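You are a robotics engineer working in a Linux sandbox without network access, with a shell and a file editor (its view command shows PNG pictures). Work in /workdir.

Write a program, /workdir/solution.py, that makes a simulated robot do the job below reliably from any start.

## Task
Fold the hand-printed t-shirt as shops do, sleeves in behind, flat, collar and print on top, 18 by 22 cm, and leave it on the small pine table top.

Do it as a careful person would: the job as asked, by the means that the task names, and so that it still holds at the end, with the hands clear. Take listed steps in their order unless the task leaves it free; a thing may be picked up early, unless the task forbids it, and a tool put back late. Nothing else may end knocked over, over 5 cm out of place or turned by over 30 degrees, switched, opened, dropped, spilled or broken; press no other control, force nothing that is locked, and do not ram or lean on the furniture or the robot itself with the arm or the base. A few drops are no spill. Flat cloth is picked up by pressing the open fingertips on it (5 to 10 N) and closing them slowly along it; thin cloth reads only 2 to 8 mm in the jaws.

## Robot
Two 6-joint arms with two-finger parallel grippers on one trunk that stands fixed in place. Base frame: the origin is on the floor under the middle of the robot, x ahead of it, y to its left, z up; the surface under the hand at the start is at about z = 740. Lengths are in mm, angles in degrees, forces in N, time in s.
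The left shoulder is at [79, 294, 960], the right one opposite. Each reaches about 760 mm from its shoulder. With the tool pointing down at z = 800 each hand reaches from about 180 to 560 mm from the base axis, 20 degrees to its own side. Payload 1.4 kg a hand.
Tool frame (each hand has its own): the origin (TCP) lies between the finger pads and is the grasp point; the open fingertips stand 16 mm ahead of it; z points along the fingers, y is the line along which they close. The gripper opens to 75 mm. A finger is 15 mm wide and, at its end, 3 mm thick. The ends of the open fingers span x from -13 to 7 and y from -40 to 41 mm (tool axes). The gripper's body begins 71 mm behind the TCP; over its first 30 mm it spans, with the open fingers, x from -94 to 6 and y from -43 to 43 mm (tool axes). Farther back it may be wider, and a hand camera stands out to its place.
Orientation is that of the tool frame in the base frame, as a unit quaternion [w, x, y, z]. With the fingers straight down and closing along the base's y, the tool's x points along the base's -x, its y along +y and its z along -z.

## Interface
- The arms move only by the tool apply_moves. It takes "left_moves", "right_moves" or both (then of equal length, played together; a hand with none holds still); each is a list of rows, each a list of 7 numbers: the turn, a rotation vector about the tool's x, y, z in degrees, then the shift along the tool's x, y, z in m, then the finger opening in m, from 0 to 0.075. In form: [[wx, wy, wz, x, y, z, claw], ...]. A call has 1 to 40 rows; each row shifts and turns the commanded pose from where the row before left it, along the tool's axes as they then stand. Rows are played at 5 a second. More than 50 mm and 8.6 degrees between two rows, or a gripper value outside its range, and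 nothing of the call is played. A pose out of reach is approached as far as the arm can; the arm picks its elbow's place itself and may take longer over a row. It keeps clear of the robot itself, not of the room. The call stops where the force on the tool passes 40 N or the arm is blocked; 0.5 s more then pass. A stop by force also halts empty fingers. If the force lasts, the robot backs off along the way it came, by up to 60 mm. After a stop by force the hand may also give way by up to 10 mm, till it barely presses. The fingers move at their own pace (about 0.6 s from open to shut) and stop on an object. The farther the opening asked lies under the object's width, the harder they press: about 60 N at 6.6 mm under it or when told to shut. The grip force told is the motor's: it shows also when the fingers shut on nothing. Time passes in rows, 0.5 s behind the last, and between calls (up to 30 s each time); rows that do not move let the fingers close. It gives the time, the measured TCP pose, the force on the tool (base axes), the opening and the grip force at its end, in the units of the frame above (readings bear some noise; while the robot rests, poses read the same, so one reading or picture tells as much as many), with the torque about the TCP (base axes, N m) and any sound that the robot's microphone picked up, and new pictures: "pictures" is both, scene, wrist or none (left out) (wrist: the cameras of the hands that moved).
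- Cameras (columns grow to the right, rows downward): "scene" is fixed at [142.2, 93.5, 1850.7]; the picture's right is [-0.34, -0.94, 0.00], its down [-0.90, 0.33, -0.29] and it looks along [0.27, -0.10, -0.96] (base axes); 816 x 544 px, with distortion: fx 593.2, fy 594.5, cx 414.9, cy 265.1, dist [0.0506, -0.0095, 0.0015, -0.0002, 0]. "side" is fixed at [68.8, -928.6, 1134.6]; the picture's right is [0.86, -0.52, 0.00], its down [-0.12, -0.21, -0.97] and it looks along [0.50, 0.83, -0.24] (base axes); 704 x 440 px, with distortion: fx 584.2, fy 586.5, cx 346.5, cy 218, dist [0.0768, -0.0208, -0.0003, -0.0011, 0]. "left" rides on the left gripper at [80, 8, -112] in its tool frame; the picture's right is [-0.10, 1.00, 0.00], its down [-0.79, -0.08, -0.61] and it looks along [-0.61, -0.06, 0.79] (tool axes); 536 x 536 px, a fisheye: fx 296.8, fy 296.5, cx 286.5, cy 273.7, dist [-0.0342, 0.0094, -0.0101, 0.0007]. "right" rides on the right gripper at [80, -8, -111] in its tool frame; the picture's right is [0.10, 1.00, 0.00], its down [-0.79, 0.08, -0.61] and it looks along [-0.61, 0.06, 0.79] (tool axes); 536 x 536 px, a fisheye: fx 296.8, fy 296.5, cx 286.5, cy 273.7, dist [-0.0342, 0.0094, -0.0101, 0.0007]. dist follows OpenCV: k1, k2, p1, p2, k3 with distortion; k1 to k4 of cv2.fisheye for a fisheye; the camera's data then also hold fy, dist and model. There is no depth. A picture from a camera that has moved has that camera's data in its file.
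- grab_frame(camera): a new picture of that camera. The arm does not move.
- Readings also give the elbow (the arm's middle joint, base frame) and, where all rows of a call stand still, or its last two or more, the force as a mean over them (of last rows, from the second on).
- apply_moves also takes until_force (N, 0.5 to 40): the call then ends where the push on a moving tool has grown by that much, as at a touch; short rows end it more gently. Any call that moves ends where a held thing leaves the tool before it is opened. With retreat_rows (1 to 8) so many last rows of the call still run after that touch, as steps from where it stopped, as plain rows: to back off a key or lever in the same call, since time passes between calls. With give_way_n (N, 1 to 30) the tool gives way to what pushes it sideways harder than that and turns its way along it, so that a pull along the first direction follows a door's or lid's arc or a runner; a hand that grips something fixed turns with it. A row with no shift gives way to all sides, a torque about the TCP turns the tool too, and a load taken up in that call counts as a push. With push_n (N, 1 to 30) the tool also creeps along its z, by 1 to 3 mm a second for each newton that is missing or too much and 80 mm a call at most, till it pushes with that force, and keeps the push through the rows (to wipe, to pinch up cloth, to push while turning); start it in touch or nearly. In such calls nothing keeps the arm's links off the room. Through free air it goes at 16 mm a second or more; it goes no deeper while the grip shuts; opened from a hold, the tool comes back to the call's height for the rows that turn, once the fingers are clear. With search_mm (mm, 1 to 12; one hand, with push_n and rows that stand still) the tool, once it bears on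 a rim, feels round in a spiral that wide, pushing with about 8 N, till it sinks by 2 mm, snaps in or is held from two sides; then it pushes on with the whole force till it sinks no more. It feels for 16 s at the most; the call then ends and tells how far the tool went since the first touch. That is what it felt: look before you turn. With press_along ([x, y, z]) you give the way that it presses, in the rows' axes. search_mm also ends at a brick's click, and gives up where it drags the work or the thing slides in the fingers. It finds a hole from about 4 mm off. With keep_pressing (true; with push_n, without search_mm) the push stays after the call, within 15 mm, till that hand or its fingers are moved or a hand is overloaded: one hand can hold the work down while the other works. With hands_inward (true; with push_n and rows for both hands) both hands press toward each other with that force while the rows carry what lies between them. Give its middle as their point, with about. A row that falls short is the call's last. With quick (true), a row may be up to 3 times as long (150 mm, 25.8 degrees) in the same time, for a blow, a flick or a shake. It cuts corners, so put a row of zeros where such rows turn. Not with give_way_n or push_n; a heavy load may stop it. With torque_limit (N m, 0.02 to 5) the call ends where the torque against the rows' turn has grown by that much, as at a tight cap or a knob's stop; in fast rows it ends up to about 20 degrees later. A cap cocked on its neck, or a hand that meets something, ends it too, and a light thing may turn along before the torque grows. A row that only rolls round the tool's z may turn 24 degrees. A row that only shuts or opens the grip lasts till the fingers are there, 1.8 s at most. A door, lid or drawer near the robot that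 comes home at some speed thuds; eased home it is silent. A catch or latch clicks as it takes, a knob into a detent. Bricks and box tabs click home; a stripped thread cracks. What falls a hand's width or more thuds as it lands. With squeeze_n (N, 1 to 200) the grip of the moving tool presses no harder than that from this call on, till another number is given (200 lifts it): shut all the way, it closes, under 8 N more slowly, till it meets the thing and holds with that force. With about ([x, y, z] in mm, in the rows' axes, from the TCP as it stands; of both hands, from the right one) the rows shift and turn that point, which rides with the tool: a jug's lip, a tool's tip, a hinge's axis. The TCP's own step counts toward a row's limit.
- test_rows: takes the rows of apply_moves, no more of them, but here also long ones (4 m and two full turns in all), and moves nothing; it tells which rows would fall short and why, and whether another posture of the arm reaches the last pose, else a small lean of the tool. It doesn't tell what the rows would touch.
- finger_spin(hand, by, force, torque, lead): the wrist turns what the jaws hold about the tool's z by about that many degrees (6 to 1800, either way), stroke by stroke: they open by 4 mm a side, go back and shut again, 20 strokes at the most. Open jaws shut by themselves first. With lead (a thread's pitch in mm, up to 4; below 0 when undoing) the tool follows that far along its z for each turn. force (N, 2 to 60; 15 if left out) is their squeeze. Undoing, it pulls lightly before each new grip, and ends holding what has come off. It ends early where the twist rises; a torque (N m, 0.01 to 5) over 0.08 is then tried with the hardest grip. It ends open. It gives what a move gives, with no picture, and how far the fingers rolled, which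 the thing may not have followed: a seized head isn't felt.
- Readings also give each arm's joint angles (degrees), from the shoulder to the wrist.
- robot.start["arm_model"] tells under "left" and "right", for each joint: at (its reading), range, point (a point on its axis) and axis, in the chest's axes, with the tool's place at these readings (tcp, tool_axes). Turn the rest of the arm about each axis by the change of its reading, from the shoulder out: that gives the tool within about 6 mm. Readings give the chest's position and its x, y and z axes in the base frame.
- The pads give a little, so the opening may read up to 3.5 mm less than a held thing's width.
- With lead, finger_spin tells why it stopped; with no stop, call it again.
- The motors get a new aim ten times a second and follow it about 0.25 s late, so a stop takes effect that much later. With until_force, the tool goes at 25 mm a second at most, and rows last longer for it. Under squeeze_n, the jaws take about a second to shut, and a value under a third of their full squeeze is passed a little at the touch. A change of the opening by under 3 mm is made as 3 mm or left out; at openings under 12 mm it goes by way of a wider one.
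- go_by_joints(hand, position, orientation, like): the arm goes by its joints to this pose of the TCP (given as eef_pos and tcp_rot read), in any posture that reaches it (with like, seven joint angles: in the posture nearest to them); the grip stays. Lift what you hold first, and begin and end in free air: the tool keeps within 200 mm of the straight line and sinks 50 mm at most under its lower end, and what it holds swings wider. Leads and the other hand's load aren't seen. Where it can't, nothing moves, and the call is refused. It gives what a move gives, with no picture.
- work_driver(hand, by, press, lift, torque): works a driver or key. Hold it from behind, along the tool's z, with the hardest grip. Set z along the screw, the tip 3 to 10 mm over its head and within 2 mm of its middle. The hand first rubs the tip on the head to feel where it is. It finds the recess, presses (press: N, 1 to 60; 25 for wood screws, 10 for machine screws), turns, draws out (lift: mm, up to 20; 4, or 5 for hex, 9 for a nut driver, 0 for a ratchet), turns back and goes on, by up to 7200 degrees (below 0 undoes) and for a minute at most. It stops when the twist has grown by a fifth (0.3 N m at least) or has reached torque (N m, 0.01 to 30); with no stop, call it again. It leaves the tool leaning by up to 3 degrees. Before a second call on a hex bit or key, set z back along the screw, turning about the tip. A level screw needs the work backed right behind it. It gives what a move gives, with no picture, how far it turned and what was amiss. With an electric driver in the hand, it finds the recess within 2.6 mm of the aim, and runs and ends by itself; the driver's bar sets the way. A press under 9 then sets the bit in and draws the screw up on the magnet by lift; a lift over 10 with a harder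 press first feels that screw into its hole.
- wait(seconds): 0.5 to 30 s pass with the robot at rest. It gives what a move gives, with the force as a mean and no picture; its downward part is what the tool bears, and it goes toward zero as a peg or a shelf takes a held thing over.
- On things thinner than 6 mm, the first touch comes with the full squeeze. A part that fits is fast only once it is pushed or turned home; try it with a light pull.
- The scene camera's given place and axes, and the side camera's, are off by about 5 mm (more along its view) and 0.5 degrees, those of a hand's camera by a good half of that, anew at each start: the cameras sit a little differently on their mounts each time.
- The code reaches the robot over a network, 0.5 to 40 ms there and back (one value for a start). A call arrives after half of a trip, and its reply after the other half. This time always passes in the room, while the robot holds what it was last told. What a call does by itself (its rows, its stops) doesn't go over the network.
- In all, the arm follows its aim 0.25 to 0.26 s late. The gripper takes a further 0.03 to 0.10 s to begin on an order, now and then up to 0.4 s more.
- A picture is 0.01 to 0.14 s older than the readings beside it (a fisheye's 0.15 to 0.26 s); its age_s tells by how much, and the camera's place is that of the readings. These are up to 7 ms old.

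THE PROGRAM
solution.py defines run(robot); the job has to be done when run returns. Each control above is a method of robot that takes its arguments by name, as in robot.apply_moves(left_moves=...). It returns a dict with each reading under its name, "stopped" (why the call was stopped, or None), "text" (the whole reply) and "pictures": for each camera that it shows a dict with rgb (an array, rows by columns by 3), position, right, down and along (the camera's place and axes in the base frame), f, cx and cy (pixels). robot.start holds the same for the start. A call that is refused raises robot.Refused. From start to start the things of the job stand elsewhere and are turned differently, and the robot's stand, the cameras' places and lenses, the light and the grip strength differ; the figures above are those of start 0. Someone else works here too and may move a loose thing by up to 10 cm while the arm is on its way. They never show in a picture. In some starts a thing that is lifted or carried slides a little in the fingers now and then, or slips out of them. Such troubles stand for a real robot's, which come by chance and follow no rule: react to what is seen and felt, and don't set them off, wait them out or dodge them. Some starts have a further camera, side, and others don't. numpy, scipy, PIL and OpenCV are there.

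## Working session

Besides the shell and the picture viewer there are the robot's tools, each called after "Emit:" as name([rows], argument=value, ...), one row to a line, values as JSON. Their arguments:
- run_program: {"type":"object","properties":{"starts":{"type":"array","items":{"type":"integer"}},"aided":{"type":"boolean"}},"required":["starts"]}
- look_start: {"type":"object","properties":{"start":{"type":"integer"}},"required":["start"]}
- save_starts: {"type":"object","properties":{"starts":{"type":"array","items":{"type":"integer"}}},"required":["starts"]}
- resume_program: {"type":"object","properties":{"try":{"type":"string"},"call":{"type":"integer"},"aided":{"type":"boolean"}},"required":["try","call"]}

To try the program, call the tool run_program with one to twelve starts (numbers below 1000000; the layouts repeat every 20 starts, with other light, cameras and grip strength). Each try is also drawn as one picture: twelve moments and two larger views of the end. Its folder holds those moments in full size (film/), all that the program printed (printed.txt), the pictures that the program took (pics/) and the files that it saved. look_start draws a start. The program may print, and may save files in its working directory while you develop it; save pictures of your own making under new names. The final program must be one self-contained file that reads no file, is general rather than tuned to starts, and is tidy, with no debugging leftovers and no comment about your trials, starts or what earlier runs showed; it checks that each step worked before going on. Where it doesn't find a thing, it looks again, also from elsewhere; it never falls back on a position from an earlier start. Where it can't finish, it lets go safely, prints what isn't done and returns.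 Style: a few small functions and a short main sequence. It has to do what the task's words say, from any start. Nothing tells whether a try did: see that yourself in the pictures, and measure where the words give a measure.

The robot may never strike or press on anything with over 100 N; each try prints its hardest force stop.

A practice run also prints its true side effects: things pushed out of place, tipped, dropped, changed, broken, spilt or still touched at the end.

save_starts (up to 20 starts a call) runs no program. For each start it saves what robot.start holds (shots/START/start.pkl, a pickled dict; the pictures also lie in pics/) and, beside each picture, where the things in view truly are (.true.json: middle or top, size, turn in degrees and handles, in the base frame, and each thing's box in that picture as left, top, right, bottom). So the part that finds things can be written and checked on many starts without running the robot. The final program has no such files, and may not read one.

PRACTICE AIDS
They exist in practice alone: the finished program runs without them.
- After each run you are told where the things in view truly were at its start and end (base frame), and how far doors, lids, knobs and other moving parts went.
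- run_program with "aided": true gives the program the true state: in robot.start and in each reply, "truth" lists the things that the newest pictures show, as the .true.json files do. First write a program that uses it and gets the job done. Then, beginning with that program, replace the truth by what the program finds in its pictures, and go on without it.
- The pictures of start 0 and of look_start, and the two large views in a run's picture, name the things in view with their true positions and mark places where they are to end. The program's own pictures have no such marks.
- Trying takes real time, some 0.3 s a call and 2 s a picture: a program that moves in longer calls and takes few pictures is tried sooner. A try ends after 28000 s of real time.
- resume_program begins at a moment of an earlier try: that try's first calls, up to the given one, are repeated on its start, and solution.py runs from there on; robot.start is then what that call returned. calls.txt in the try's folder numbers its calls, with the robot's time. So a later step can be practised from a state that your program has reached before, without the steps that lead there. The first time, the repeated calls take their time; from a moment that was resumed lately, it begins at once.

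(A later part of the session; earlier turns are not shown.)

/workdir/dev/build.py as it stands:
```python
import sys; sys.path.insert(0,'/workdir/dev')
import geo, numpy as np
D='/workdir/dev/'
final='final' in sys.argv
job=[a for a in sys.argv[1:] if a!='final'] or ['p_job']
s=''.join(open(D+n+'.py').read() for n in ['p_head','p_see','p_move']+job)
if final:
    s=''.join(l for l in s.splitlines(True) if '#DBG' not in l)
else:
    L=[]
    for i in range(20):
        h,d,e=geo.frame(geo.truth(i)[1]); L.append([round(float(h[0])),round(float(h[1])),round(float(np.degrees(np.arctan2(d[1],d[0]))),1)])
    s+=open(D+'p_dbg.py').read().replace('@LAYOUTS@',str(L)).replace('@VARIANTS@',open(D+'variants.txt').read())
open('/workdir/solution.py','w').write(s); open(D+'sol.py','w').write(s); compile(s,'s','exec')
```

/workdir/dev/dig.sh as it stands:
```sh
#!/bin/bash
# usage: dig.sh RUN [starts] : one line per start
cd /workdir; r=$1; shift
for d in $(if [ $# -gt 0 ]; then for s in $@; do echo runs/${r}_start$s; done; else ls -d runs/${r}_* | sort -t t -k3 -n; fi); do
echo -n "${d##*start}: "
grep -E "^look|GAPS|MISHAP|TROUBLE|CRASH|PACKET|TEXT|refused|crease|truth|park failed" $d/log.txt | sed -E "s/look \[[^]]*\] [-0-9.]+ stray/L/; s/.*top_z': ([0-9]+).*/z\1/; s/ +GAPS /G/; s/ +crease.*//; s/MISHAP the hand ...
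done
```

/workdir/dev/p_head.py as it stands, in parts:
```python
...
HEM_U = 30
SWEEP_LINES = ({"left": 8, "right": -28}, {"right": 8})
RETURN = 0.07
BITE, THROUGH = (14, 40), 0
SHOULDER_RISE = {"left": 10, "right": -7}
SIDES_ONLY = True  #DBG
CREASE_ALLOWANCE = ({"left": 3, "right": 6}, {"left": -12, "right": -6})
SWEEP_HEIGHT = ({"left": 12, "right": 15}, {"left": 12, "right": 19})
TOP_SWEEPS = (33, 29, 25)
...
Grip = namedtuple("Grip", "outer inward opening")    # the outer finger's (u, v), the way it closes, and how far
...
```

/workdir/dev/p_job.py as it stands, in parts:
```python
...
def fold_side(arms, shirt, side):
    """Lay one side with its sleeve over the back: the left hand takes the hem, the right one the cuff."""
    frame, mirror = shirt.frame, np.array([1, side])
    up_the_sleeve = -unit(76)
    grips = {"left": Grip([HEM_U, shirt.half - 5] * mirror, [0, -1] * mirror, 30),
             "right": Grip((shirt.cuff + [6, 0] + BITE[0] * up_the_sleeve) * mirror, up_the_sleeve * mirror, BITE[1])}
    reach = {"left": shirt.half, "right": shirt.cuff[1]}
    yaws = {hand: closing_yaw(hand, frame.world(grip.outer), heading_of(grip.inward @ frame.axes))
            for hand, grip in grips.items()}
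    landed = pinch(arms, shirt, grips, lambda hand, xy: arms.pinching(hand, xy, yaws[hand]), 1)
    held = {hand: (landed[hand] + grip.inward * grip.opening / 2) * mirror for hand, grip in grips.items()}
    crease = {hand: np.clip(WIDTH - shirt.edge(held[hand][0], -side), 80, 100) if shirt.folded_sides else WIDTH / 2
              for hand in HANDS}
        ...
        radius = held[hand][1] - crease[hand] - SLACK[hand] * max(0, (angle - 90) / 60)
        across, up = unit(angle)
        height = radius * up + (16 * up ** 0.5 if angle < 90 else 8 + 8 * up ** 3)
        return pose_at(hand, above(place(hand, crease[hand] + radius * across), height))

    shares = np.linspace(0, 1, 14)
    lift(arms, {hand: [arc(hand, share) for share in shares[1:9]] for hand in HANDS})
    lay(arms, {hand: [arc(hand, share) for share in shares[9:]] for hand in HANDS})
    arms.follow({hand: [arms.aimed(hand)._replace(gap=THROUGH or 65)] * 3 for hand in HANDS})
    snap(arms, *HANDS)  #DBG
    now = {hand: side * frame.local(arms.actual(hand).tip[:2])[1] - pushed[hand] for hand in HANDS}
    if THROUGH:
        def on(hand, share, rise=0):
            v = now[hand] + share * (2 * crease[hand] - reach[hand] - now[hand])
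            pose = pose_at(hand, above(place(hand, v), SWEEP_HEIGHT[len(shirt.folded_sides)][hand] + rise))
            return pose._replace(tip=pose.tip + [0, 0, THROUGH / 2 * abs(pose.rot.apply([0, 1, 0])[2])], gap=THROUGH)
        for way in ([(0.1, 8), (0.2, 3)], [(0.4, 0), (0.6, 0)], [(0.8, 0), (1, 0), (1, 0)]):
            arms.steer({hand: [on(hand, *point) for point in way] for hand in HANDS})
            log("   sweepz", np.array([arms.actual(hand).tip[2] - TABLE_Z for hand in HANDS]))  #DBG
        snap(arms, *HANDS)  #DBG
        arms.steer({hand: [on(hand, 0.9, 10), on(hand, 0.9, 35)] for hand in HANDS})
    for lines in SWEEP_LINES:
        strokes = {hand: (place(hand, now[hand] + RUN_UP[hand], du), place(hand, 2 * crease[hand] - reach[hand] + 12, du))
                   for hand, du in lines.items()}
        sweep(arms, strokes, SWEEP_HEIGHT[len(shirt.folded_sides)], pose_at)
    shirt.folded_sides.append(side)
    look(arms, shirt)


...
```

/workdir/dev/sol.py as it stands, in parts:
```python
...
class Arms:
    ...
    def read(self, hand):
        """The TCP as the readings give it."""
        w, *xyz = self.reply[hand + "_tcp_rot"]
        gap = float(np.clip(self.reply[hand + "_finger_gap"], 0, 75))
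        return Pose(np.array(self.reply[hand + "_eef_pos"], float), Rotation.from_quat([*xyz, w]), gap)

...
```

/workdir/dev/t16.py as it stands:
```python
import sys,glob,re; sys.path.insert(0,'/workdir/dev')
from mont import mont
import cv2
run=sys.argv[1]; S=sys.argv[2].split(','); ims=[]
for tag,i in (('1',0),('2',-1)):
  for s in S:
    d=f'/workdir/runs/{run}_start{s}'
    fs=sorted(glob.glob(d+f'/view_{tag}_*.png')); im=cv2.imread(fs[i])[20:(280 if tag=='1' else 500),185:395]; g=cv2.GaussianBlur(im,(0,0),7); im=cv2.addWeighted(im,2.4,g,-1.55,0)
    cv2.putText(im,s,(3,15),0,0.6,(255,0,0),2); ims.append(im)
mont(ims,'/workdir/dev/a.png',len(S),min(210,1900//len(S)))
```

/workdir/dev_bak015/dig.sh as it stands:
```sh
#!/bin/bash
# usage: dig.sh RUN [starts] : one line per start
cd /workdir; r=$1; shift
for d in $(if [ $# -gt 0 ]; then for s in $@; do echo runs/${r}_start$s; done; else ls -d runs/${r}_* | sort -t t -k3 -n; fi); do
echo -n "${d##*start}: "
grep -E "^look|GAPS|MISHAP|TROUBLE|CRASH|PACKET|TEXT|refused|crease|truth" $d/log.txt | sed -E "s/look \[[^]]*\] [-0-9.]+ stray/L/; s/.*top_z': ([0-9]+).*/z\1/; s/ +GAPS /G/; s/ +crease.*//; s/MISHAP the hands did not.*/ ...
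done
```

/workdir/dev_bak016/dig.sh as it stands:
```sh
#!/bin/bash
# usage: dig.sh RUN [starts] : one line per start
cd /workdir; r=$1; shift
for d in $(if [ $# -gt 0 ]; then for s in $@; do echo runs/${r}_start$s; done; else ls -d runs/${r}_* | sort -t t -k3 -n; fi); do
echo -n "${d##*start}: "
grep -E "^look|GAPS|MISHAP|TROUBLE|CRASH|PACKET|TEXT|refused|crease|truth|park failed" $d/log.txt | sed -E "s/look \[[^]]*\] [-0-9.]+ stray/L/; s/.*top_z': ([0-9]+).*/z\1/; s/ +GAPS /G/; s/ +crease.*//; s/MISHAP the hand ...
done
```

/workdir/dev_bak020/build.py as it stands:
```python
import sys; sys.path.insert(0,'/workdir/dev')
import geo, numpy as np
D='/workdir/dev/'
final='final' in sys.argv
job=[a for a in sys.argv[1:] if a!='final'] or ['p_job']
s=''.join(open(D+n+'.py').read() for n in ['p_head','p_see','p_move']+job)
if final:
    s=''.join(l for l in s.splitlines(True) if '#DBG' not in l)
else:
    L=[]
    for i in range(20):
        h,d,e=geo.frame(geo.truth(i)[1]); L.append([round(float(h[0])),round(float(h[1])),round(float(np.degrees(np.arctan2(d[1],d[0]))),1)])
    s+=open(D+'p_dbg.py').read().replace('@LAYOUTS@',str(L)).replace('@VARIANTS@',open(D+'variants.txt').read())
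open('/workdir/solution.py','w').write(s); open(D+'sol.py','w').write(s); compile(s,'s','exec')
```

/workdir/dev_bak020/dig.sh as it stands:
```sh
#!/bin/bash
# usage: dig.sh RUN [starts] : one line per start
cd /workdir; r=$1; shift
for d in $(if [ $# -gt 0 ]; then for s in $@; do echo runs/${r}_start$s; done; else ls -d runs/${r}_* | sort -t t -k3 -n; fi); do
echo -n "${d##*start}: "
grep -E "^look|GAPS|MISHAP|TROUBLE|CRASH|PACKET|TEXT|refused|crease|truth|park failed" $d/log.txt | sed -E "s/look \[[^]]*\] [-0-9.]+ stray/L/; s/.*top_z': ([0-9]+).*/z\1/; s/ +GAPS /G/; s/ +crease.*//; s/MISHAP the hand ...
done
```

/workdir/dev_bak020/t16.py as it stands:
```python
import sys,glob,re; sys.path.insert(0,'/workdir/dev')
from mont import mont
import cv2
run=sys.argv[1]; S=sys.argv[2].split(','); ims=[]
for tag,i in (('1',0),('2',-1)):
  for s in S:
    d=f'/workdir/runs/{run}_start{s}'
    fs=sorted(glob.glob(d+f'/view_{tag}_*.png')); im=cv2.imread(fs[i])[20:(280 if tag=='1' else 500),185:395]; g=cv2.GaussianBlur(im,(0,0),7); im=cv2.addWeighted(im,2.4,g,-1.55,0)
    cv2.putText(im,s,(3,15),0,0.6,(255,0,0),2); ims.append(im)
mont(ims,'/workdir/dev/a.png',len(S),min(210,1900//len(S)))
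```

View /workdir/dev/b.png

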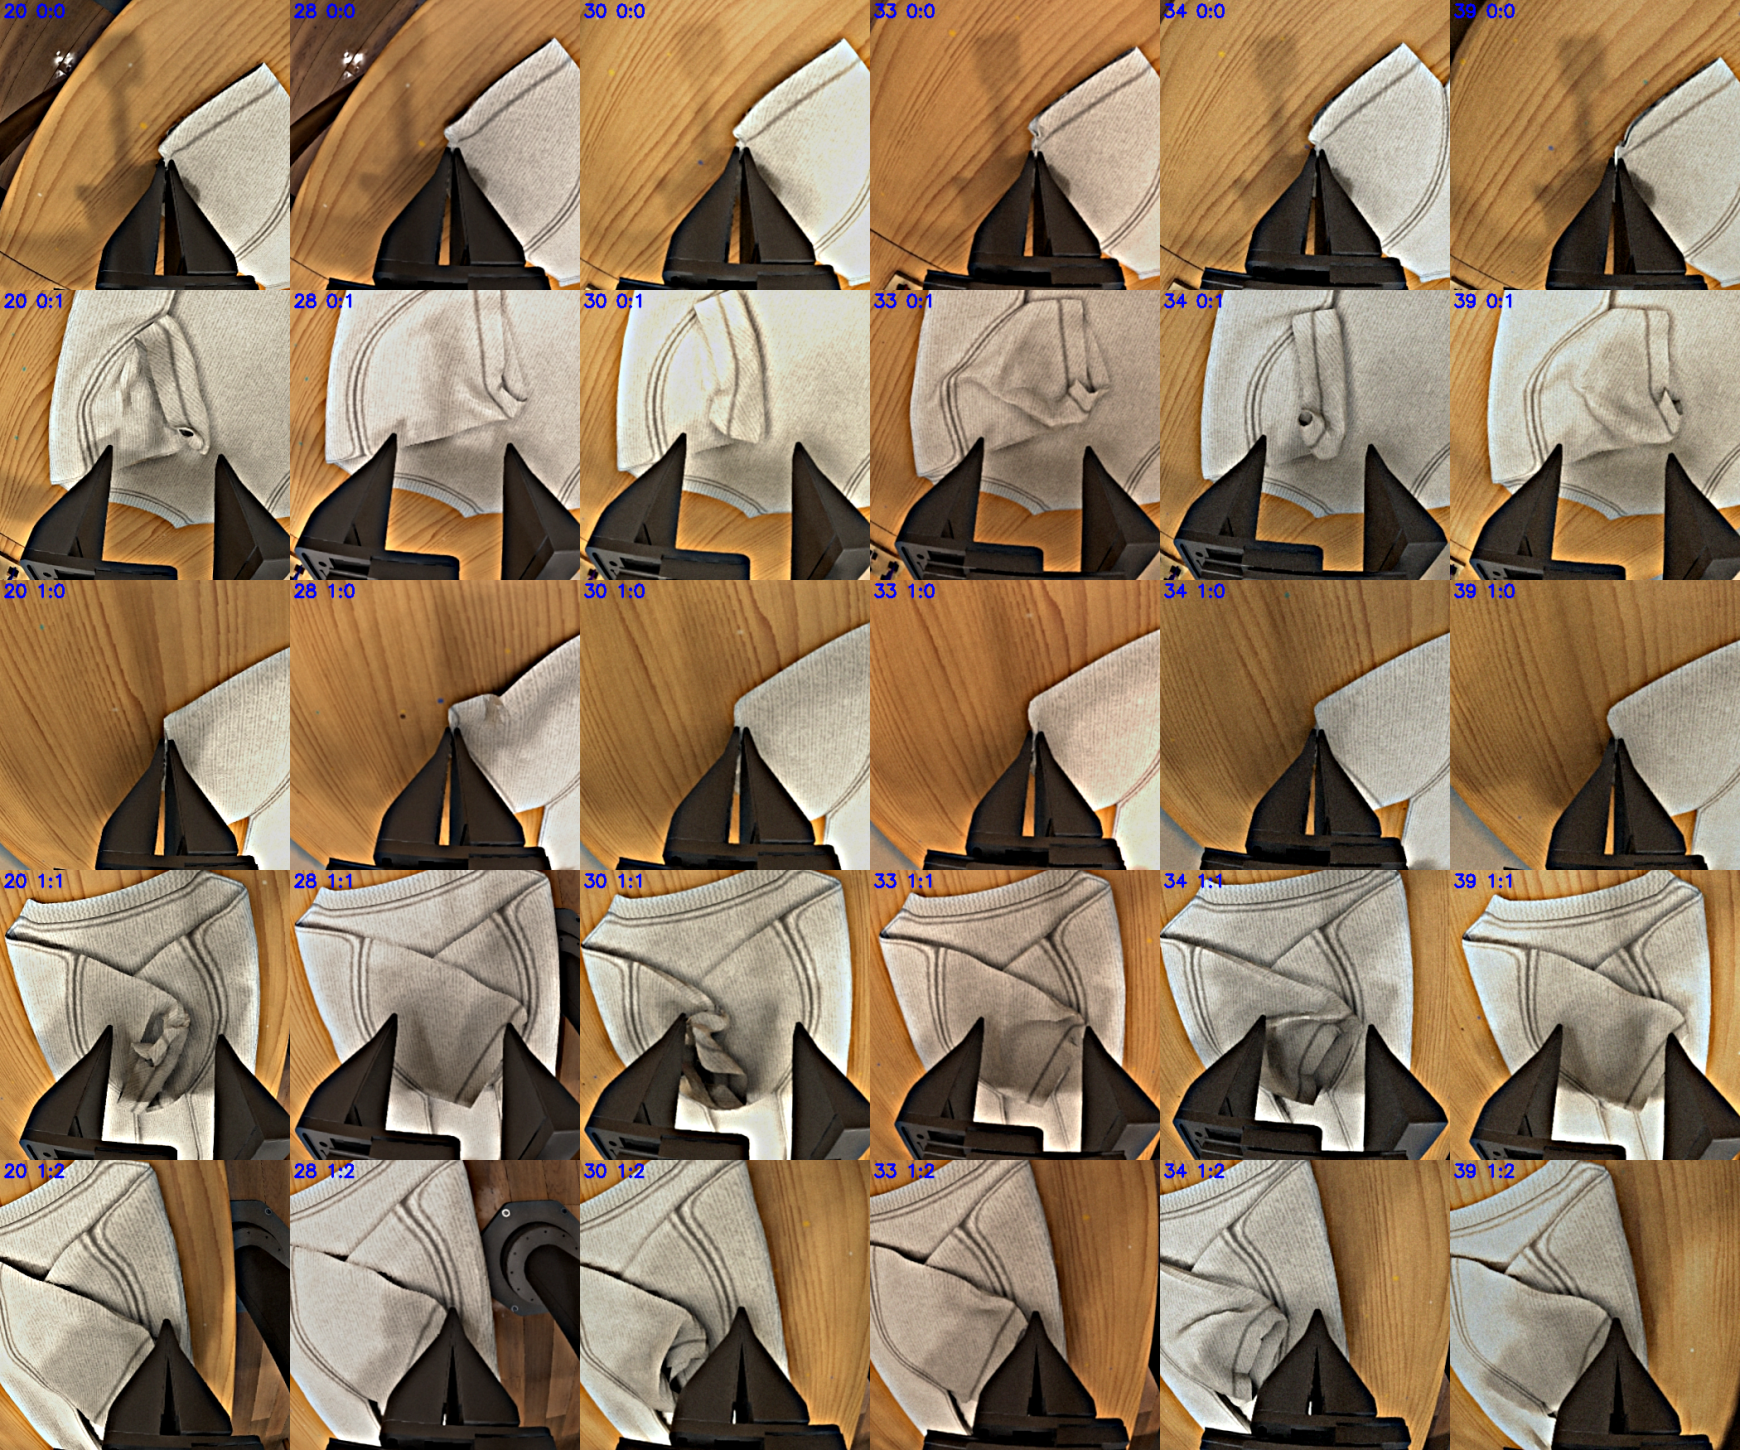

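View /workdir/dev/a.png

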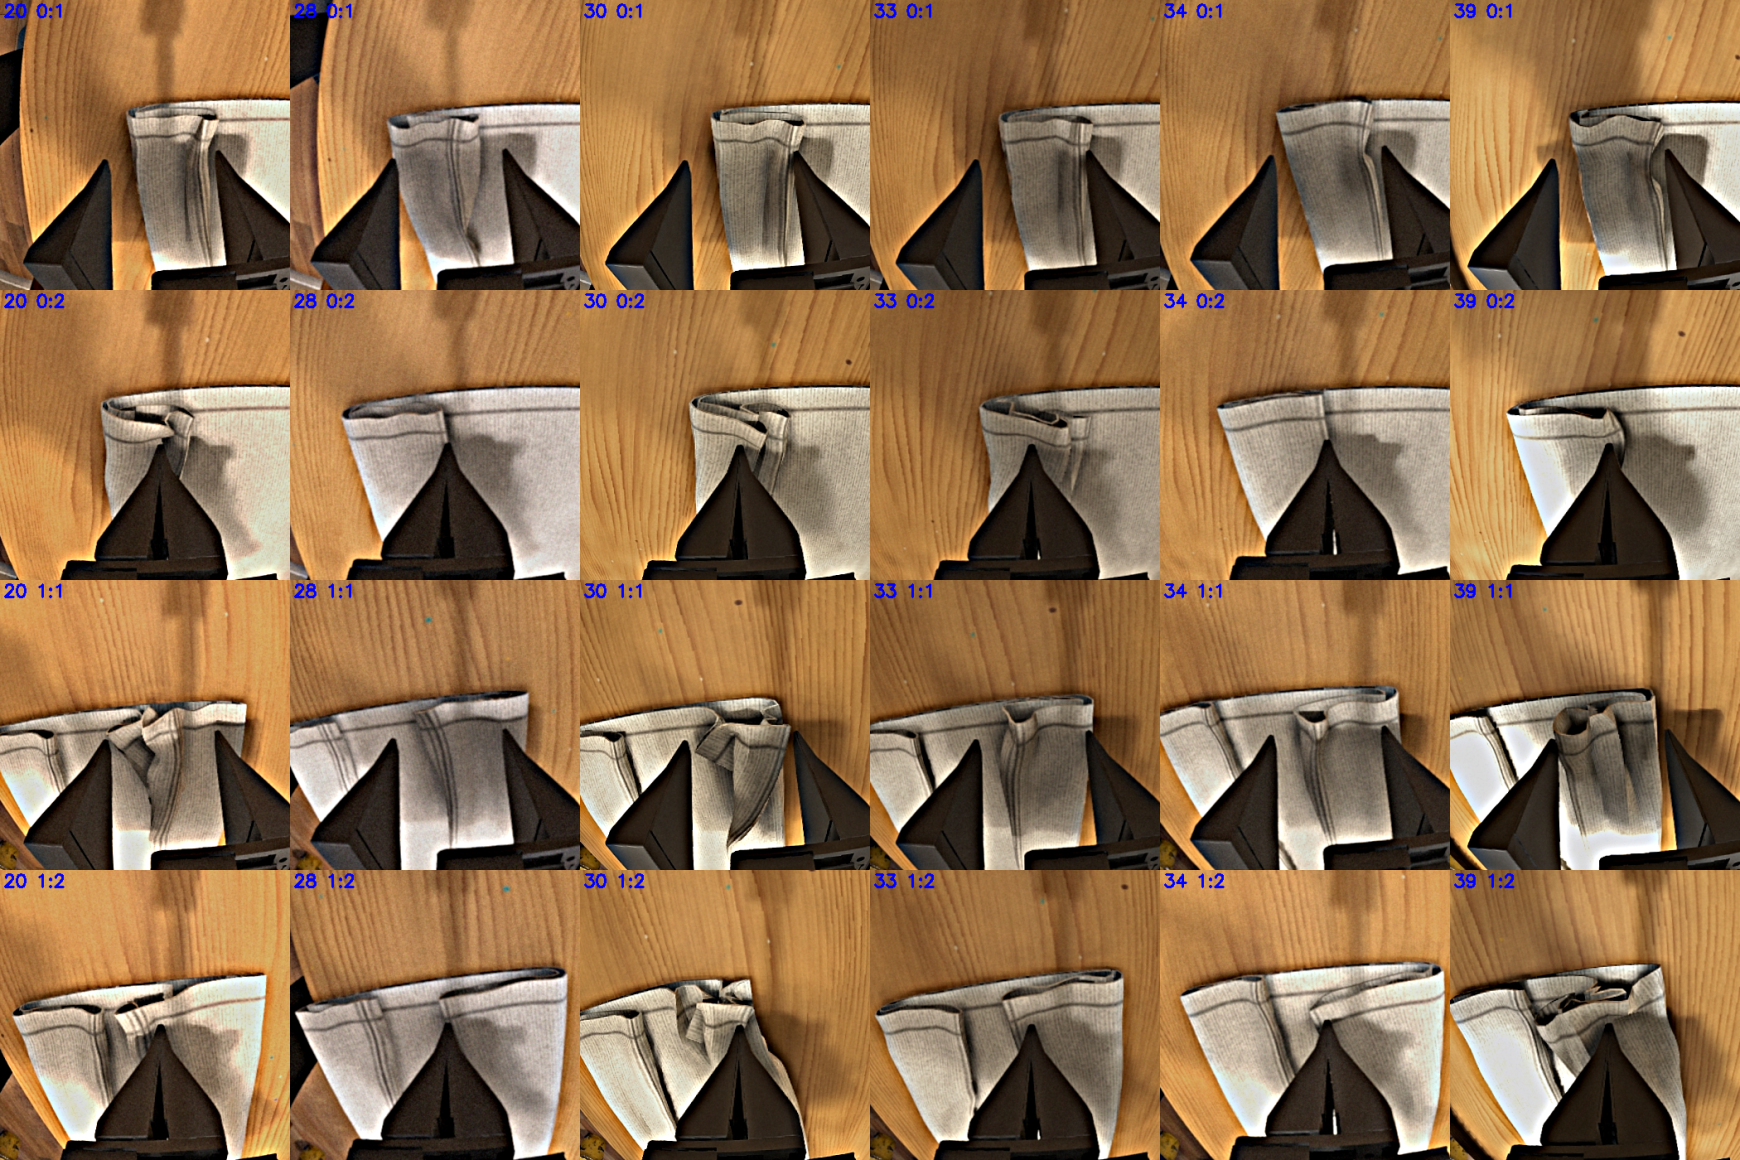

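```bash
cd /workdir; python3 - <<'E'
p='dev/p_job.py'; s=open(p).read()
a=s.index("    if THROUGH:"); b=s.index("    for lines in SWEEP_LINES:")
s=s[:a]+s[b:]
s=s.replace("gap=THROUGH or 65","gap=65")
s=s.replace("Grip([HEM_U, shirt.half - 5] * mirror, [0, -1] * mirror, 30)","Grip([HEM_U, shirt.half - HEM_BITE[0]] * mirror, [0, -1] * mirror, HEM_BITE[1])")
open(p,'w').write(s)
p='dev/p_head.py'; s=open(p).read()
s=s.replace('BITE, THROUGH = (14, 40), 0\n','BITE, HEM_BITE = (2, 33), (5, 30)\n')
s=s.replace('SWEEP_HEIGHT = ({"left": 12, "right": 15}, {"left": 12, "right": 19})','SWEEP_HEIGHT = ({"left": 17, "right": 15}, {"left": 21, "right": 19})')
s=s.replace('SWEEP_LINES = ({"left": 8, "right": -28}, {"right": 8})','SWEEP_LINES = ({"left": 8, "right": -12}, {"right": -34})')
open(p,'w').write(s)
V={}
for i,k in enumerate([0,8,10,17,2,1,18,15,9,13,14,19]):
    V[k]=dict(HEM_BITE=[(5,30),(0,26),(-4,30)][i%3])
    if i>=6: V[k]['BITE']=(-2,33)
    if i%6>=3: V[k]['SLACK']={"left":8,"right":14}
open('dev/variants.txt','w').write(str(V))
E
python3 dev/build.py; cat dev/variants.txt
```

```text
{0: {'HEM_BITE': (5, 30)}, 8: {'HEM_BITE': (0, 26)}, 10: {'HEM_BITE': (-4, 30)}, 17: {'HEM_BITE': (5, 30), 'SLACK': {'left': 8, 'right': 14}}, 2: {'HEM_BITE': (0, 26), 'SLACK': {'left': 8, 'right': 14}}, 1: {'HEM_BITE': (-4, 30), 'SLACK': {'left': 8, 'right': 14}}, 18: {'HEM_BITE': (5, 30), 'BITE': (-2, 33)}, 15: {'HEM_BITE': (0, 26), 'BITE': (-2, 33)}, 9: {'HEM_BITE': (-4, 30), 'BITE': (-2, 33)}, 13: {'HEM_BITE': (5, 30), 'BITE': (-2, 33), 'SLACK': {'left': 8, 'right': 14}}, 14: {'HEM_BITE': (0, 26), 'BITE': (-2, 33), 'SLACK': {'left': 8, 'right': 14}}, 19: {'HEM_BITE': (-4, 30), 'BITE': (-2, 33), 'SLACK': {'left': 8, 'right': 14}}}
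```

Emit:
run_program(starts=[20,28,30,37,22,21,38,35,29,33,34,39], aided=true)

```text
start 20: the program ran to its end; ended at 133 s after 119 calls; force stops 0; side effects: none; picture: runs/023_start20/film.png
truly, at the start (base frame, mm): small pine table top top [520.0, -39.0, 740.0], turned -90.0 degrees; hand-printed t-shirt middle [479.0, -14.0, 742.0], its own corners (two of the hem, then the upper outer ends) [[226.0, -145.0, 742.0], [274.0, 184.0, 742.0], [629.0, 219.0, 743.0], [556.0, -280.0, 743.0]], the middle of its top edge [680.0, -43.0, 742.0], 100% lying open
truly, at the end (base frame, mm): small pine table top top [520.0, -39.0, 740.0], turned -90.0 degrees; hand-printed t-shirt middle [335.0, -114.0, 747.0], its own corners (two of the hem, then the upper outer ends) [[308.0, 109.0, 756.0], [390.0, 110.0, 752.0], [273.0, -214.0, 754.0], [388.0, -213.0, 748.0]], the middle of its top edge [331.0, -315.0, 742.0], 55% lying open; red boat layer middle [345.0, -550.0, 791.0], turned -90.0 degrees; green dune layer middle [388.0, -549.0, 791.0], turned -90.0 degrees; yellow sky layer middle [429.0, -550.0, 791.0], turned -90.0 degrees; blue wave layer middle [471.0, -550.0, 791.0], turned -90.0 degrees; layer stand middle [450.0, -550.0, 751.0], turned -90.0 degrees; white window layer middle [511.0, -549.0, 791.0], turned -90.0 degrees; tunnel card plinth middle [425.0, -739.0, 750.0], turned -90.0 degrees; purple cliff layer middle [555.0, -549.0, 791.0], turned -90.0 degrees

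start 28: the program ran to its end; ended at 151 s after 136 calls; force stops 0; side effects: none; picture: runs/023_start28/film.png
truly, at the start (base frame, mm): small pine table top top [570.0, -139.0, 740.0], turned -90.0 degrees; hand-printed t-shirt middle [557.0, -195.0, 742.0], its own corners (two of the hem, then the upper outer ends) [[336.0, -375.0, 742.0], [316.0, -43.0, 742.0], [656.0, 64.0, 743.0], [687.0, -439.0, 743.0]], the middle of its top edge [760.0, -182.0, 742.0], 100% lying open; red boat layer middle [395.0, -650.0, 791.0], turned -90.0 degrees; green dune layer middle [438.0, -649.0, 791.0], turned -90.0 degrees; yellow sky layer middle [479.0, -650.0, 791.0], turned -90.0 degrees; blue wave layer middle [521.0, -650.0, 791.0], turned -90.0 degrees
truly, at the end (base frame, mm): small pine table top top [570.0, -139.0, 740.0], turned -90.0 degrees; hand-printed t-shirt middle [360.0, -104.0, 747.0], its own corners (two of the hem, then the upper outer ends) [[325.0, 126.0, 755.0], [389.0, 115.0, 752.0], [303.0, -215.0, 755.0], [425.0, -205.0, 753.0]], the middle of its top edge [347.0, -305.0, 742.0], 53% lying open; red boat layer middle [395.0, -650.0, 791.0], turned -90.0 degrees; green dune layer middle [438.0, -649.0, 791.0], turned -90.0 degrees; yellow sky layer middle [479.0, -650.0, 791.0], turned -90.0 degrees; blue wave layer middle [521.0, -650.0, 791.0], turned -90.0 degrees; layer stand middle [500.0, -650.0, 751.0], turned -90.0 degrees; white window layer middle [561.0, -649.0, 791.0], turned -90.0 degrees
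Trying again: a hand did not catch the cloth.

start 30: the program ran to its end; ended at 137 s after 119 calls; force stops 0; side effects: none; picture: runs/023_start30/film.png
truly, at the start (base frame, mm): small pine table top top [470.0, -89.0, 740.0], turned -90.0 degrees; hand-printed t-shirt middle [493.0, -71.0, 742.0], its own corners (two of the hem, then the upper outer ends) [[270.0, -248.0, 742.0], [254.0, 85.0, 742.0], [596.0, 187.0, 743.0], [620.0, -317.0, 743.0]], the middle of its top edge [696.0, -61.0, 742.0], 100% lying open
truly, at the end (base frame, mm): small pine table top top [470.0, -89.0, 740.0], turned -90.0 degrees; hand-printed t-shirt middle [336.0, -122.0, 747.0], its own corners (two of the hem, then the upper outer ends) [[298.0, 113.0, 757.0], [367.0, 100.0, 756.0], [274.0, -234.0, 756.0], [402.0, -217.0, 754.0]], the middle of its top edge [323.0, -323.0, 742.0], 52% lying open; red boat layer middle [295.0, -599.0, 791.0], turned -90.0 degrees; green dune layer middle [339.0, -599.0, 791.0], turned -90.0 degrees; yellow sky layer middle [379.0, -599.0, 791.0], turned -90.0 degrees; blue wave layer middle [421.0, -599.0, 791.0], turned -90.0 degrees; layer stand middle [400.0, -599.0, 751.0], turned -90.0 degrees; white window layer middle [461.0, -599.0, 791.0], turned -90.0 degrees; purple cliff layer middle [505.0, -599.0, 791.0], turned -90.0 degrees; tunnel card plinth middle [375.0, -789.0, 750.0], turned -90.0 degrees

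start 37: the program ran to its end; ended at 136 s after 119 calls; force stops 0; side effects: none; picture: runs/023_start37/film.png
truly, at the start (base frame, mm): small pine table top top [520.0, -89.0, 740.0], turned -90.0 degrees; hand-printed t-shirt middle [515.0, -79.0, 742.0], its own corners (two of the hem, then the upper outer ends) [[336.0, -301.0, 742.0], [247.0, 20.0, 742.0], [559.0, 194.0, 743.0], [693.0, -292.0, 743.0]], the middle of its top edge [710.0, -25.0, 742.0], 100% lying open
truly, at the end (base frame, mm): small pine table top top [520.0, -89.0, 740.0], turned -90.0 degrees; hand-printed t-shirt middle [343.0, -119.0, 747.0], its own corners (two of the hem, then the upper outer ends) [[316.0, 108.0, 755.0], [375.0, 102.0, 764.0], [298.0, -225.0, 757.0], [394.0, -209.0, 747.0]], the middle of its top edge [334.0, -320.0, 742.0], 53% lying open; red boat layer middle [345.0, -600.0, 791.0], turned -90.0 degrees; green dune layer middle [388.0, -599.0, 791.0], turned -90.0 degrees; yellow sky layer middle [429.0, -600.0, 791.0], turned -90.0 degrees; blue wave layer middle [471.0, -600.0, 791.0], turned -90.0 degrees; layer stand middle [450.0, -600.0, 751.0], turned -90.0 degrees; white window layer middle [511.0, -599.0, 791.0], turned -90.0 degrees; purple cliff layer middle [555.0, -599.0, 791.0], turned -90.0 degrees; tunnel card plinth middle [425.0, -789.0, 750.0], turned -90.0 degrees

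start 22: the program ran to its end; ended at 150 s after 134 calls; force stops 0; side effects: none; picture: runs/023_start22/film.png
truly, at the start (base frame, mm): small pine table top top [570.0, -189.0, 740.0], turned -90.0 degrees; hand-printed t-shirt middle [563.0, -212.0, 742.0], its own corners (two of the hem, then the upper outer ends) [[349.0, -401.0, 742.0], [316.0, -69.0, 742.0], [653.0, 50.0, 743.0], [702.0, -452.0, 743.0]], the middle of its top edge [765.0, -193.0, 742.0], 100% lying open
truly, at the end (base frame, mm): small pine table top top [570.0, -189.0, 740.0], turned -90.0 degrees; hand-printed t-shirt middle [355.0, -109.0, 746.0], its own corners (two of the hem, then the upper outer ends) [[319.0, 119.0, 758.0], [389.0, 114.0, 757.0], [301.0, -222.0, 757.0], [413.0, -212.0, 750.0]], the middle of its top edge [348.0, -309.0, 742.0], 55% lying open; red boat layer middle [395.0, -700.0, 791.0], turned -90.0 degrees; green dune layer middle [438.0, -699.0, 791.0], turned -90.0 degrees; yellow sky layer middle [479.0, -700.0, 791.0], turned -90.0 degrees; blue wave layer middle [521.0, -700.0, 791.0], turned -90.0 degrees; layer stand middle [500.0, -700.0, 751.0], turned -90.0 degrees
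Trying again: a hand did not catch the cloth.

start 21: the program ran to its end; ended at 153 s after 137 calls; force stops 0; side effects: none; picture: runs/023_start21/film.png
truly, at the start (base frame, mm): small pine table top top [470.0, -139.0, 740.0], turned -90.0 degrees; hand-printed t-shirt middle [438.0, -157.0, 742.0], its own corners (two of the hem, then the upper outer ends) [[210.0, -327.0, 742.0], [204.0, 6.0, 742.0], [549.0, 97.0, 742.0], [557.0, -407.0, 742.0]], the middle of its top edge [641.0, -153.0, 742.0], 100% lying open
truly, at the end (base frame, mm): small pine table top top [470.0, -139.0, 740.0], turned -90.0 degrees; hand-printed t-shirt middle [336.0, -109.0, 747.0], its own corners (two of the hem, then the upper outer ends) [[303.0, 121.0, 752.0], [365.0, 107.0, 755.0], [278.0, -218.0, 757.0], [392.0, -212.0, 752.0]], the middle of its top edge [322.0, -310.0, 742.0], 54% lying open; red boat layer middle [295.0, -650.0, 791.0], turned -90.0 degrees; green dune layer middle [338.0, -649.0, 791.0], turned -90.0 degrees; yellow sky layer middle [379.0, -650.0, 791.0], turned -90.0 degrees; blue wave layer middle [421.0, -650.0, 791.0], turned -90.0 degrees; layer stand middle [400.0, -650.0, 751.0], turned -90.0 degrees; white window layer middle [461.0, -649.0, 791.0], turned -90.0 degrees; purple cliff layer middle [505.0, -649.0, 791.0], turned -90.0 degrees; tunnel card plinth middle [375.0, -839.0, 750.0], turned -90.0 degrees
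Trying again: a hand did not catch the cloth.

start 38: the program ran to its end; ended at 133 s after 119 calls; force stops 0; side effects: none; picture: runs/023_start38/film.png
truly, at the start (base frame, mm): small pine table top top [470.0, -39.0, 740.0], turned -90.0 degrees; hand-printed t-shirt middle [475.0, -94.0, 742.0], its own corners (two of the hem, then the upper outer ends) [[250.0, -269.0, 742.0], [237.0, 63.0, 742.0], [580.0, 163.0, 743.0], [600.0, -341.0, 743.0]], the middle of its top edge [678.0, -86.0, 742.0], 100% lying open
truly, at the end (base frame, mm): small pine table top top [470.0, -39.0, 740.0], turned -90.0 degrees; hand-printed t-shirt middle [318.0, -114.0, 747.0], its own corners (two of the hem, then the upper outer ends) [[282.0, 115.0, 755.0], [335.0, 103.0, 763.0], [267.0, -224.0, 758.0], [376.0, -212.0, 751.0]], the middle of its top edge [311.0, -315.0, 742.0], 54% lying open; red boat layer middle [295.0, -550.0, 791.0], turned -90.0 degrees; green dune layer middle [338.0, -549.0, 791.0], turned -90.0 degrees; yellow sky layer middle [379.0, -550.0, 791.0], turned -90.0 degrees; blue wave layer middle [421.0, -550.0, 791.0], turned -90.0 degrees; layer stand middle [400.0, -550.0, 751.0], turned -90.0 degrees; white window layer middle [461.0, -549.0, 791.0], turned -90.0 degrees; purple cliff layer middle [505.0, -549.0, 791.0], turned -90.0 degrees; tunnel card plinth middle [375.0, -739.0, 750.0], turned -90.0 degrees

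start 35: the program ran to its end; ended at 136 s after 120 calls; force stops 0; side effects: none; picture: runs/023_start35/film.png
truly, at the start (base frame, mm): small pine table top top [470.0, 11.0, 740.0], turned -90.0 degrees; hand-printed t-shirt middle [478.0, 11.0, 742.0], its own corners (two of the hem, then the upper outer ends) [[304.0, -215.0, 742.0], [208.0, 104.0, 742.0], [516.0, 286.0, 743.0], [660.0, -198.0, 743.0]], the middle of its top edge [672.0, 69.0, 742.0], 100% lying open
truly, at the end (base frame, mm): small pine table top top [470.0, 11.0, 740.0], turned -90.0 degrees; hand-printed t-shirt middle [327.0, -114.0, 747.0], its own corners (two of the hem, then the upper outer ends) [[296.0, 110.0, 758.0], [341.0, 102.0, 760.0], [260.0, -220.0, 755.0], [398.0, -209.0, 748.0]], the middle of its top edge [326.0, -317.0, 742.0], 51% lying open; red boat layer middle [295.0, -499.0, 791.0], turned -90.0 degrees; green dune layer middle [339.0, -499.0, 791.0], turned -90.0 degrees; yellow sky layer middle [379.0, -499.0, 791.0], turned -90.0 degrees; blue wave layer middle [421.0, -499.0, 791.0], turned -90.0 degrees; layer stand middle [400.0, -499.0, 751.0], turned -90.0 degrees; white window layer middle [461.0, -499.0, 791.0], turned -90.0 degrees; tunnel card plinth middle [375.0, -689.0, 750.0], turned -90.0 degrees; purple cliff layer middle [505.0, -499.0, 791.0], turned -90.0 degrees

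start 29: the program ran to its end; ended at 152 s after 136 calls; force stops 0; side effects: none; picture: runs/023_start29/film.png
truly, at the start (base frame, mm): small pine table top top [420.0, -39.0, 740.0], turned -90.0 degrees; hand-printed t-shirt middle [437.0, -2.0, 742.0], its own corners (two of the hem, then the upper outer ends) [[195.0, -152.0, 742.0], [218.0, 180.0, 742.0], [569.0, 242.0, 743.0], [534.0, -262.0, 743.0]], the middle of its top edge [639.0, -16.0, 742.0], 100% lying open
truly, at the end (base frame, mm): small pine table top top [420.0, -39.0, 740.0], turned -90.0 degrees; hand-printed t-shirt middle [340.0, -131.0, 746.0], its own corners (two of the hem, then the upper outer ends) [[293.0, 97.0, 748.0], [369.0, 85.0, 751.0], [291.0, -241.0, 760.0], [402.0, -229.0, 748.0]], the middle of its top edge [330.0, -331.0, 742.0], 56% lying open; red boat layer middle [245.0, -549.0, 791.0], turned -90.0 degrees; green dune layer middle [289.0, -549.0, 791.0], turned -90.0 degrees; yellow sky layer middle [329.0, -549.0, 791.0], turned -90.0 degrees; blue wave layer middle [371.0, -549.0, 791.0], turned -90.0 degrees; layer stand middle [350.0, -549.0, 751.0], turned -90.0 degrees; white window layer middle [411.0, -549.0, 791.0], turned -90.0 degrees; purple cliff layer middle [455.0, -549.0, 791.0], turned -90.0 degrees; tunnel card plinth middle [325.0, -739.0, 750.0], turned -90.0 degrees
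Trying again: a hand did not catch the cloth.

start 33: the program ran to its end; ended at 130 s after 117 calls; force stops 0; side effects: none; picture: runs/023_start33/film.png
truly, at the start (base frame, mm): small pine table top top [470.0, -89.0, 740.0], turned -90.0 degrees; hand-printed t-shirt middle [496.0, -114.0, 742.0], its own corners (two of the hem, then the upper outer ends) [[301.0, -322.0, 742.0], [237.0, 5.0, 742.0], [560.0, 156.0, 743.0], [657.0, -339.0, 743.0]], the middle of its top edge [695.0, -74.0, 742.0], 100% lying open
truly, at the end (base frame, mm): small pine table top top [470.0, -89.0, 740.0], turned -90.0 degrees; hand-printed t-shirt middle [325.0, -116.0, 747.0], its own corners (two of the hem, then the upper outer ends) [[298.0, 113.0, 754.0], [349.0, 102.0, 769.0], [258.0, -223.0, 762.0], [384.0, -209.0, 754.0]], the middle of its top edge [314.0, -318.0, 742.0], 52% lying open; red boat layer middle [295.0, -600.0, 791.0], turned -90.0 degrees; green dune layer middle [338.0, -599.0, 791.0], turned -90.0 degrees; yellow sky layer middle [379.0, -600.0, 791.0], turned -90.0 degrees; blue wave layer middle [421.0, -600.0, 791.0], turned -90.0 degrees; layer stand middle [400.0, -600.0, 751.0], turned -90.0 degrees; white window layer middle [461.0, -599.0, 791.0], turned -90.0 degrees; purple cliff layer middle [505.0, -599.0, 791.0], turned -90.0 degrees; tunnel card plinth middle [375.0, -789.0, 750.0], turned -90.0 degrees

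start 34: the program ran to its end; ended at 131 s after 116 calls; force stops 0; side effects: none; picture: runs/023_start34/film.png
truly, at the start (base frame, mm): small pine table top top [470.0, -39.0, 740.0], turned -90.0 degrees; hand-printed t-shirt middle [475.0, -9.0, 742.0], its own corners (two of the hem, then the upper outer ends) [[295.0, -231.0, 742.0], [208.0, 91.0, 742.0], [519.0, 264.0, 743.0], [652.0, -223.0, 743.0]], the middle of its top edge [671.0, 44.0, 742.0], 100% lying open
truly, at the end (base frame, mm): small pine table top top [470.0, -39.0, 740.0], turned -90.0 degrees; hand-printed t-shirt middle [340.0, -112.0, 747.0], its own corners (two of the hem, then the upper outer ends) [[313.0, 118.0, 758.0], [358.0, 110.0, 757.0], [271.0, -225.0, 764.0], [407.0, -204.0, 749.0]], the middle of its top edge [331.0, -314.0, 742.0], 50% lying open; red boat layer middle [295.0, -550.0, 791.0], turned -90.0 degrees; green dune layer middle [338.0, -549.0, 791.0], turned -90.0 degrees; yellow sky layer middle [379.0, -550.0, 791.0], turned -90.0 degrees; blue wave layer middle [421.0, -550.0, 791.0], turned -90.0 degrees; layer stand middle [400.0, -550.0, 751.0], turned -90.0 degrees; white window layer middle [461.0, -549.0, 791.0], turned -90.0 degrees; purple cliff layer middle [505.0, -549.0, 791.0], turned -90.0 degrees; tunnel card plinth middle [375.0, -739.0, 750.0], turned -90.0 degrees

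start 39: the program ran to its end; ended at 135 s after 118 calls; force stops 0; side effects: none; picture: runs/023_start39/film.png
truly, at the start (base frame, mm): small pine table top top [420.0, -139.0, 740.0], turned -90.0 degrees; hand-printed t-shirt middle [440.0, -186.0, 742.0], its own corners (two of the hem, then the upper outer ends) [[171.0, -282.0, 742.0], [263.0, 38.0, 742.0], [620.0, 25.0, 743.0], [481.0, -460.0, 743.0]], the middle of its top edge [635.0, -242.0, 742.0], 100% lying open
truly, at the end (base frame, mm): small pine table top top [420.0, -139.0, 740.0], turned -90.0 degrees; hand-printed t-shirt middle [341.0, -115.0, 747.0], its own corners (two of the hem, then the upper outer ends) [[322.0, 107.0, 753.0], [343.0, 102.0, 757.0], [281.0, -226.0, 758.0], [414.0, -213.0, 756.0]], the middle of its top edge [330.0, -317.0, 742.0], 51% lying open; red boat layer middle [245.0, -650.0, 791.0], turned -90.0 degrees; green dune layer middle [288.0, -649.0, 791.0], turned -90.0 degrees; yellow sky layer middle [329.0, -650.0, 791.0], turned -90.0 degrees; blue wave layer middle [371.0, -650.0, 791.0], turned -90.0 degrees; layer stand middle [350.0, -650.0, 751.0], turned -90.0 degrees; white window layer middle [411.0, -649.0, 791.0], turned -90.0 degrees; purple cliff layer middle [455.0, -649.0, 791.0], turned -90.0 degrees; tunnel card plinth middle [325.0, -839.0, 750.0], turned -90.0 degrees
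```

```bash
cd /workdir; bash dev/dig.sh 023 20 28 30 37 22 21 38 35 29 33 34 39; python3 dev/t16.py 023 20,28,30,37,22,21,38,35,29,33,34,39; for s in 28 22 21 29; do grep -B9 MISHAP runs/023_start$s/log.txt | grep -E "miss|GAPS|tip" | cut -c1-150; done
```

```text
20: L 4.1  G[4 3.1]  L 3 [91 95 94 92 90] L 3 [91 91 91 91 90] G[2 1.9]  L 6 [192 193 188 184 176] 

28: L 3.9  G[3 1.8]  L 6 [86 85 81 79 80] L 2 [89 85 79 77 76] G[3 0.0] MISHAP a hand did not catch the cloth L 5 [72 74 72 72 72] G[2 1.8]  L 4 [186 185 182 180 174] 

30: L 4.5  G[4 2.3]  L 7 [93 89 84 82 81] L 6 [92 86 82 80 79] G[4 2.1]  L 5 [186 184 179 175 170] 

37: L 9.8  G[5 1.9]  L 4 [80 83 82 79 78] L 3 [82 82 80 79 80] G[2 2.1]  L 4 [180 184 185 182 177] 

22: L 3.9  G[1 2.4]  L 4 [92 92 88 87 87] L 2 [97 92 88 86 86] G[2 0.0] MISHAP a hand did not catch the cloth L 9 [89 87 83 81 79] G[2 1.4]  L 4 [191 189 187 185 181] 

21: L 5.6  G[1 2.2]  L 6 [96 91 88 87 87] L 6 [98 89 87 86 85] G[4 0.0] MISHAP a hand did not catch the cloth L 8 [89 85 85 84 83] G[3 1.6]  L 4 [188 188 187 184 181] 

38: L 6.0  G[4 2.2]  L 6 [93 93 90 89 86] L 5 [94 90 87 87 85] G[2 2.7]  L 4 [177 181 181 180 173] 

35: L 4.7  G[3 2.0]  L 5 [90 92 89 84 80] L 4 [89 89 87 83 82] G[2 2.0]  L 5 [178 182 182 173 166] 

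29: L 5.3  G[1 2.1]  L 5 [90 93 89 87 84] L 5 [91 90 87 86 84] G[2 0.0] MISHAP a hand did not catch the cloth L 7 [86 88 86 85 81] G[3 1.4]  L 6 [195 194 192 187 182] 

33: L 6.5  G[4 1.8]  L 6 [91 93 91 86 83] L 4 [93 89 88 85 83] G[3 2.2]  L 4 [177 179 179 175 168] 

34: L 5.8  G[4 2.0]  L 6 [87 84 79 78 77] L 5 [87 83 78 79 79] G[4 2.0]  L 4 [178 176 172 170 165] 

39: L 5.2  G[2 2.0]  L 4 [79 83 82 78 76] L 2 [80 79 79 77 77] G[2 2.0]  L 5 [166 174 177 173 172] 

      r tip [ 584.8 -231.6  738.7] off [ 1.9 -1.2 10.4] [-0.3 -0.4 -0.1] F [-1.6, 0.1, 6.8] gap 33.0
   miss left [-0.6 -1.6 -2.7] stretch 482.4 tilt 1.2
   miss right [0.8 2.9 0.5] stretch 489.1 tilt 8.9
      l tip [502.   77.2 741. ] off [14.9 -3.3 10.7] [-0.8 -2.9  0.1] F [0.7, -1.6, 9.8] gap 3.0
      r tip [ 579.3 -225.9  741.1] off [12.1 -2.1 10.8] [-0.1 -2.  -0.3] F [1.9, -1.3, 8.1] gap 0.0
   GAPS [3.0, 0.0]
      r tip [ 572.3 -234.5  740.8] off [ 2.3 -2.6 10.1] [-0.3 -0.8 -0.2] F [-2.7, -0.7, 5.7] gap 33.1
   miss left [ 0.3 -1.4  0.2] stretch 485.2 tilt 1.1
   miss right [2.3 3.  1.4] stretch 489.5 tilt 10.2
      l tip [491.8  73.4 741. ] off [13.6 -4.5 10.7] [-1.1 -2.5 -0.1] F [0.5, -0.9, 7.7] gap 2.9
      r tip [ 567.9 -230.1  741.1] off [12.9 -4.1 10.8] [-0.6 -2.8 -0.4] F [1.3, -1.8, 8.6] gap 0.0
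   GAPS [2.9, 0.0]
      r tip [ 559.7 -235.2  739.2] off [ 4.7 -1.  10.5] [ 0.  -1.  -0.6] F [-0.7, -0.4, 8.3] gap 33.2
   miss left [-2.9 -3.4 -6.4] stretch 473.2 tilt 0.7
   miss right [ 1.9 -0.5 -0.3] stretch 489.1 tilt 6.5
      l tip [475.   70.3 741.2] off [14.  -4.  10.9] [-0.6 -2.7 -0.4] F [2.0, -1.2, 8.7] gap 4.0
      r tip [ 554.6 -233.   740.6] off [15.1 -3.2 10.3] [-0.6 -2.8 -0.1] F [1.1, -0.2, 7.8] gap 0.0
   GAPS [4.0, 0.0]
      r tip [ 564.9 -236.4  745. ] off [ 3.4 -3.3 10.6] [-0.1 -0.6 -0.5] F [-2.1, -0.8, 7.1] gap 33.2
   miss left [-0.4 -6.2 -4.3] stretch 489.7 tilt 4.3
   miss right [ 3.1 -1.8  6.1] stretch 490.9 tilt 11.2
      l tip [471.3  69.2 740.4] off [15.3 -5.2 10. ] [-0.8 -2.7 -0.2] F [2.2, -1.2, 8.1] gap 2.8
      r tip [ 560.6 -234.3  740.9] off [14.5 -5.1 10.6] [-0.3 -3.  -0.3] F [0.6, -1.5, 8.5] gap 0.0
   GAPS [2.8, 0.0]
```

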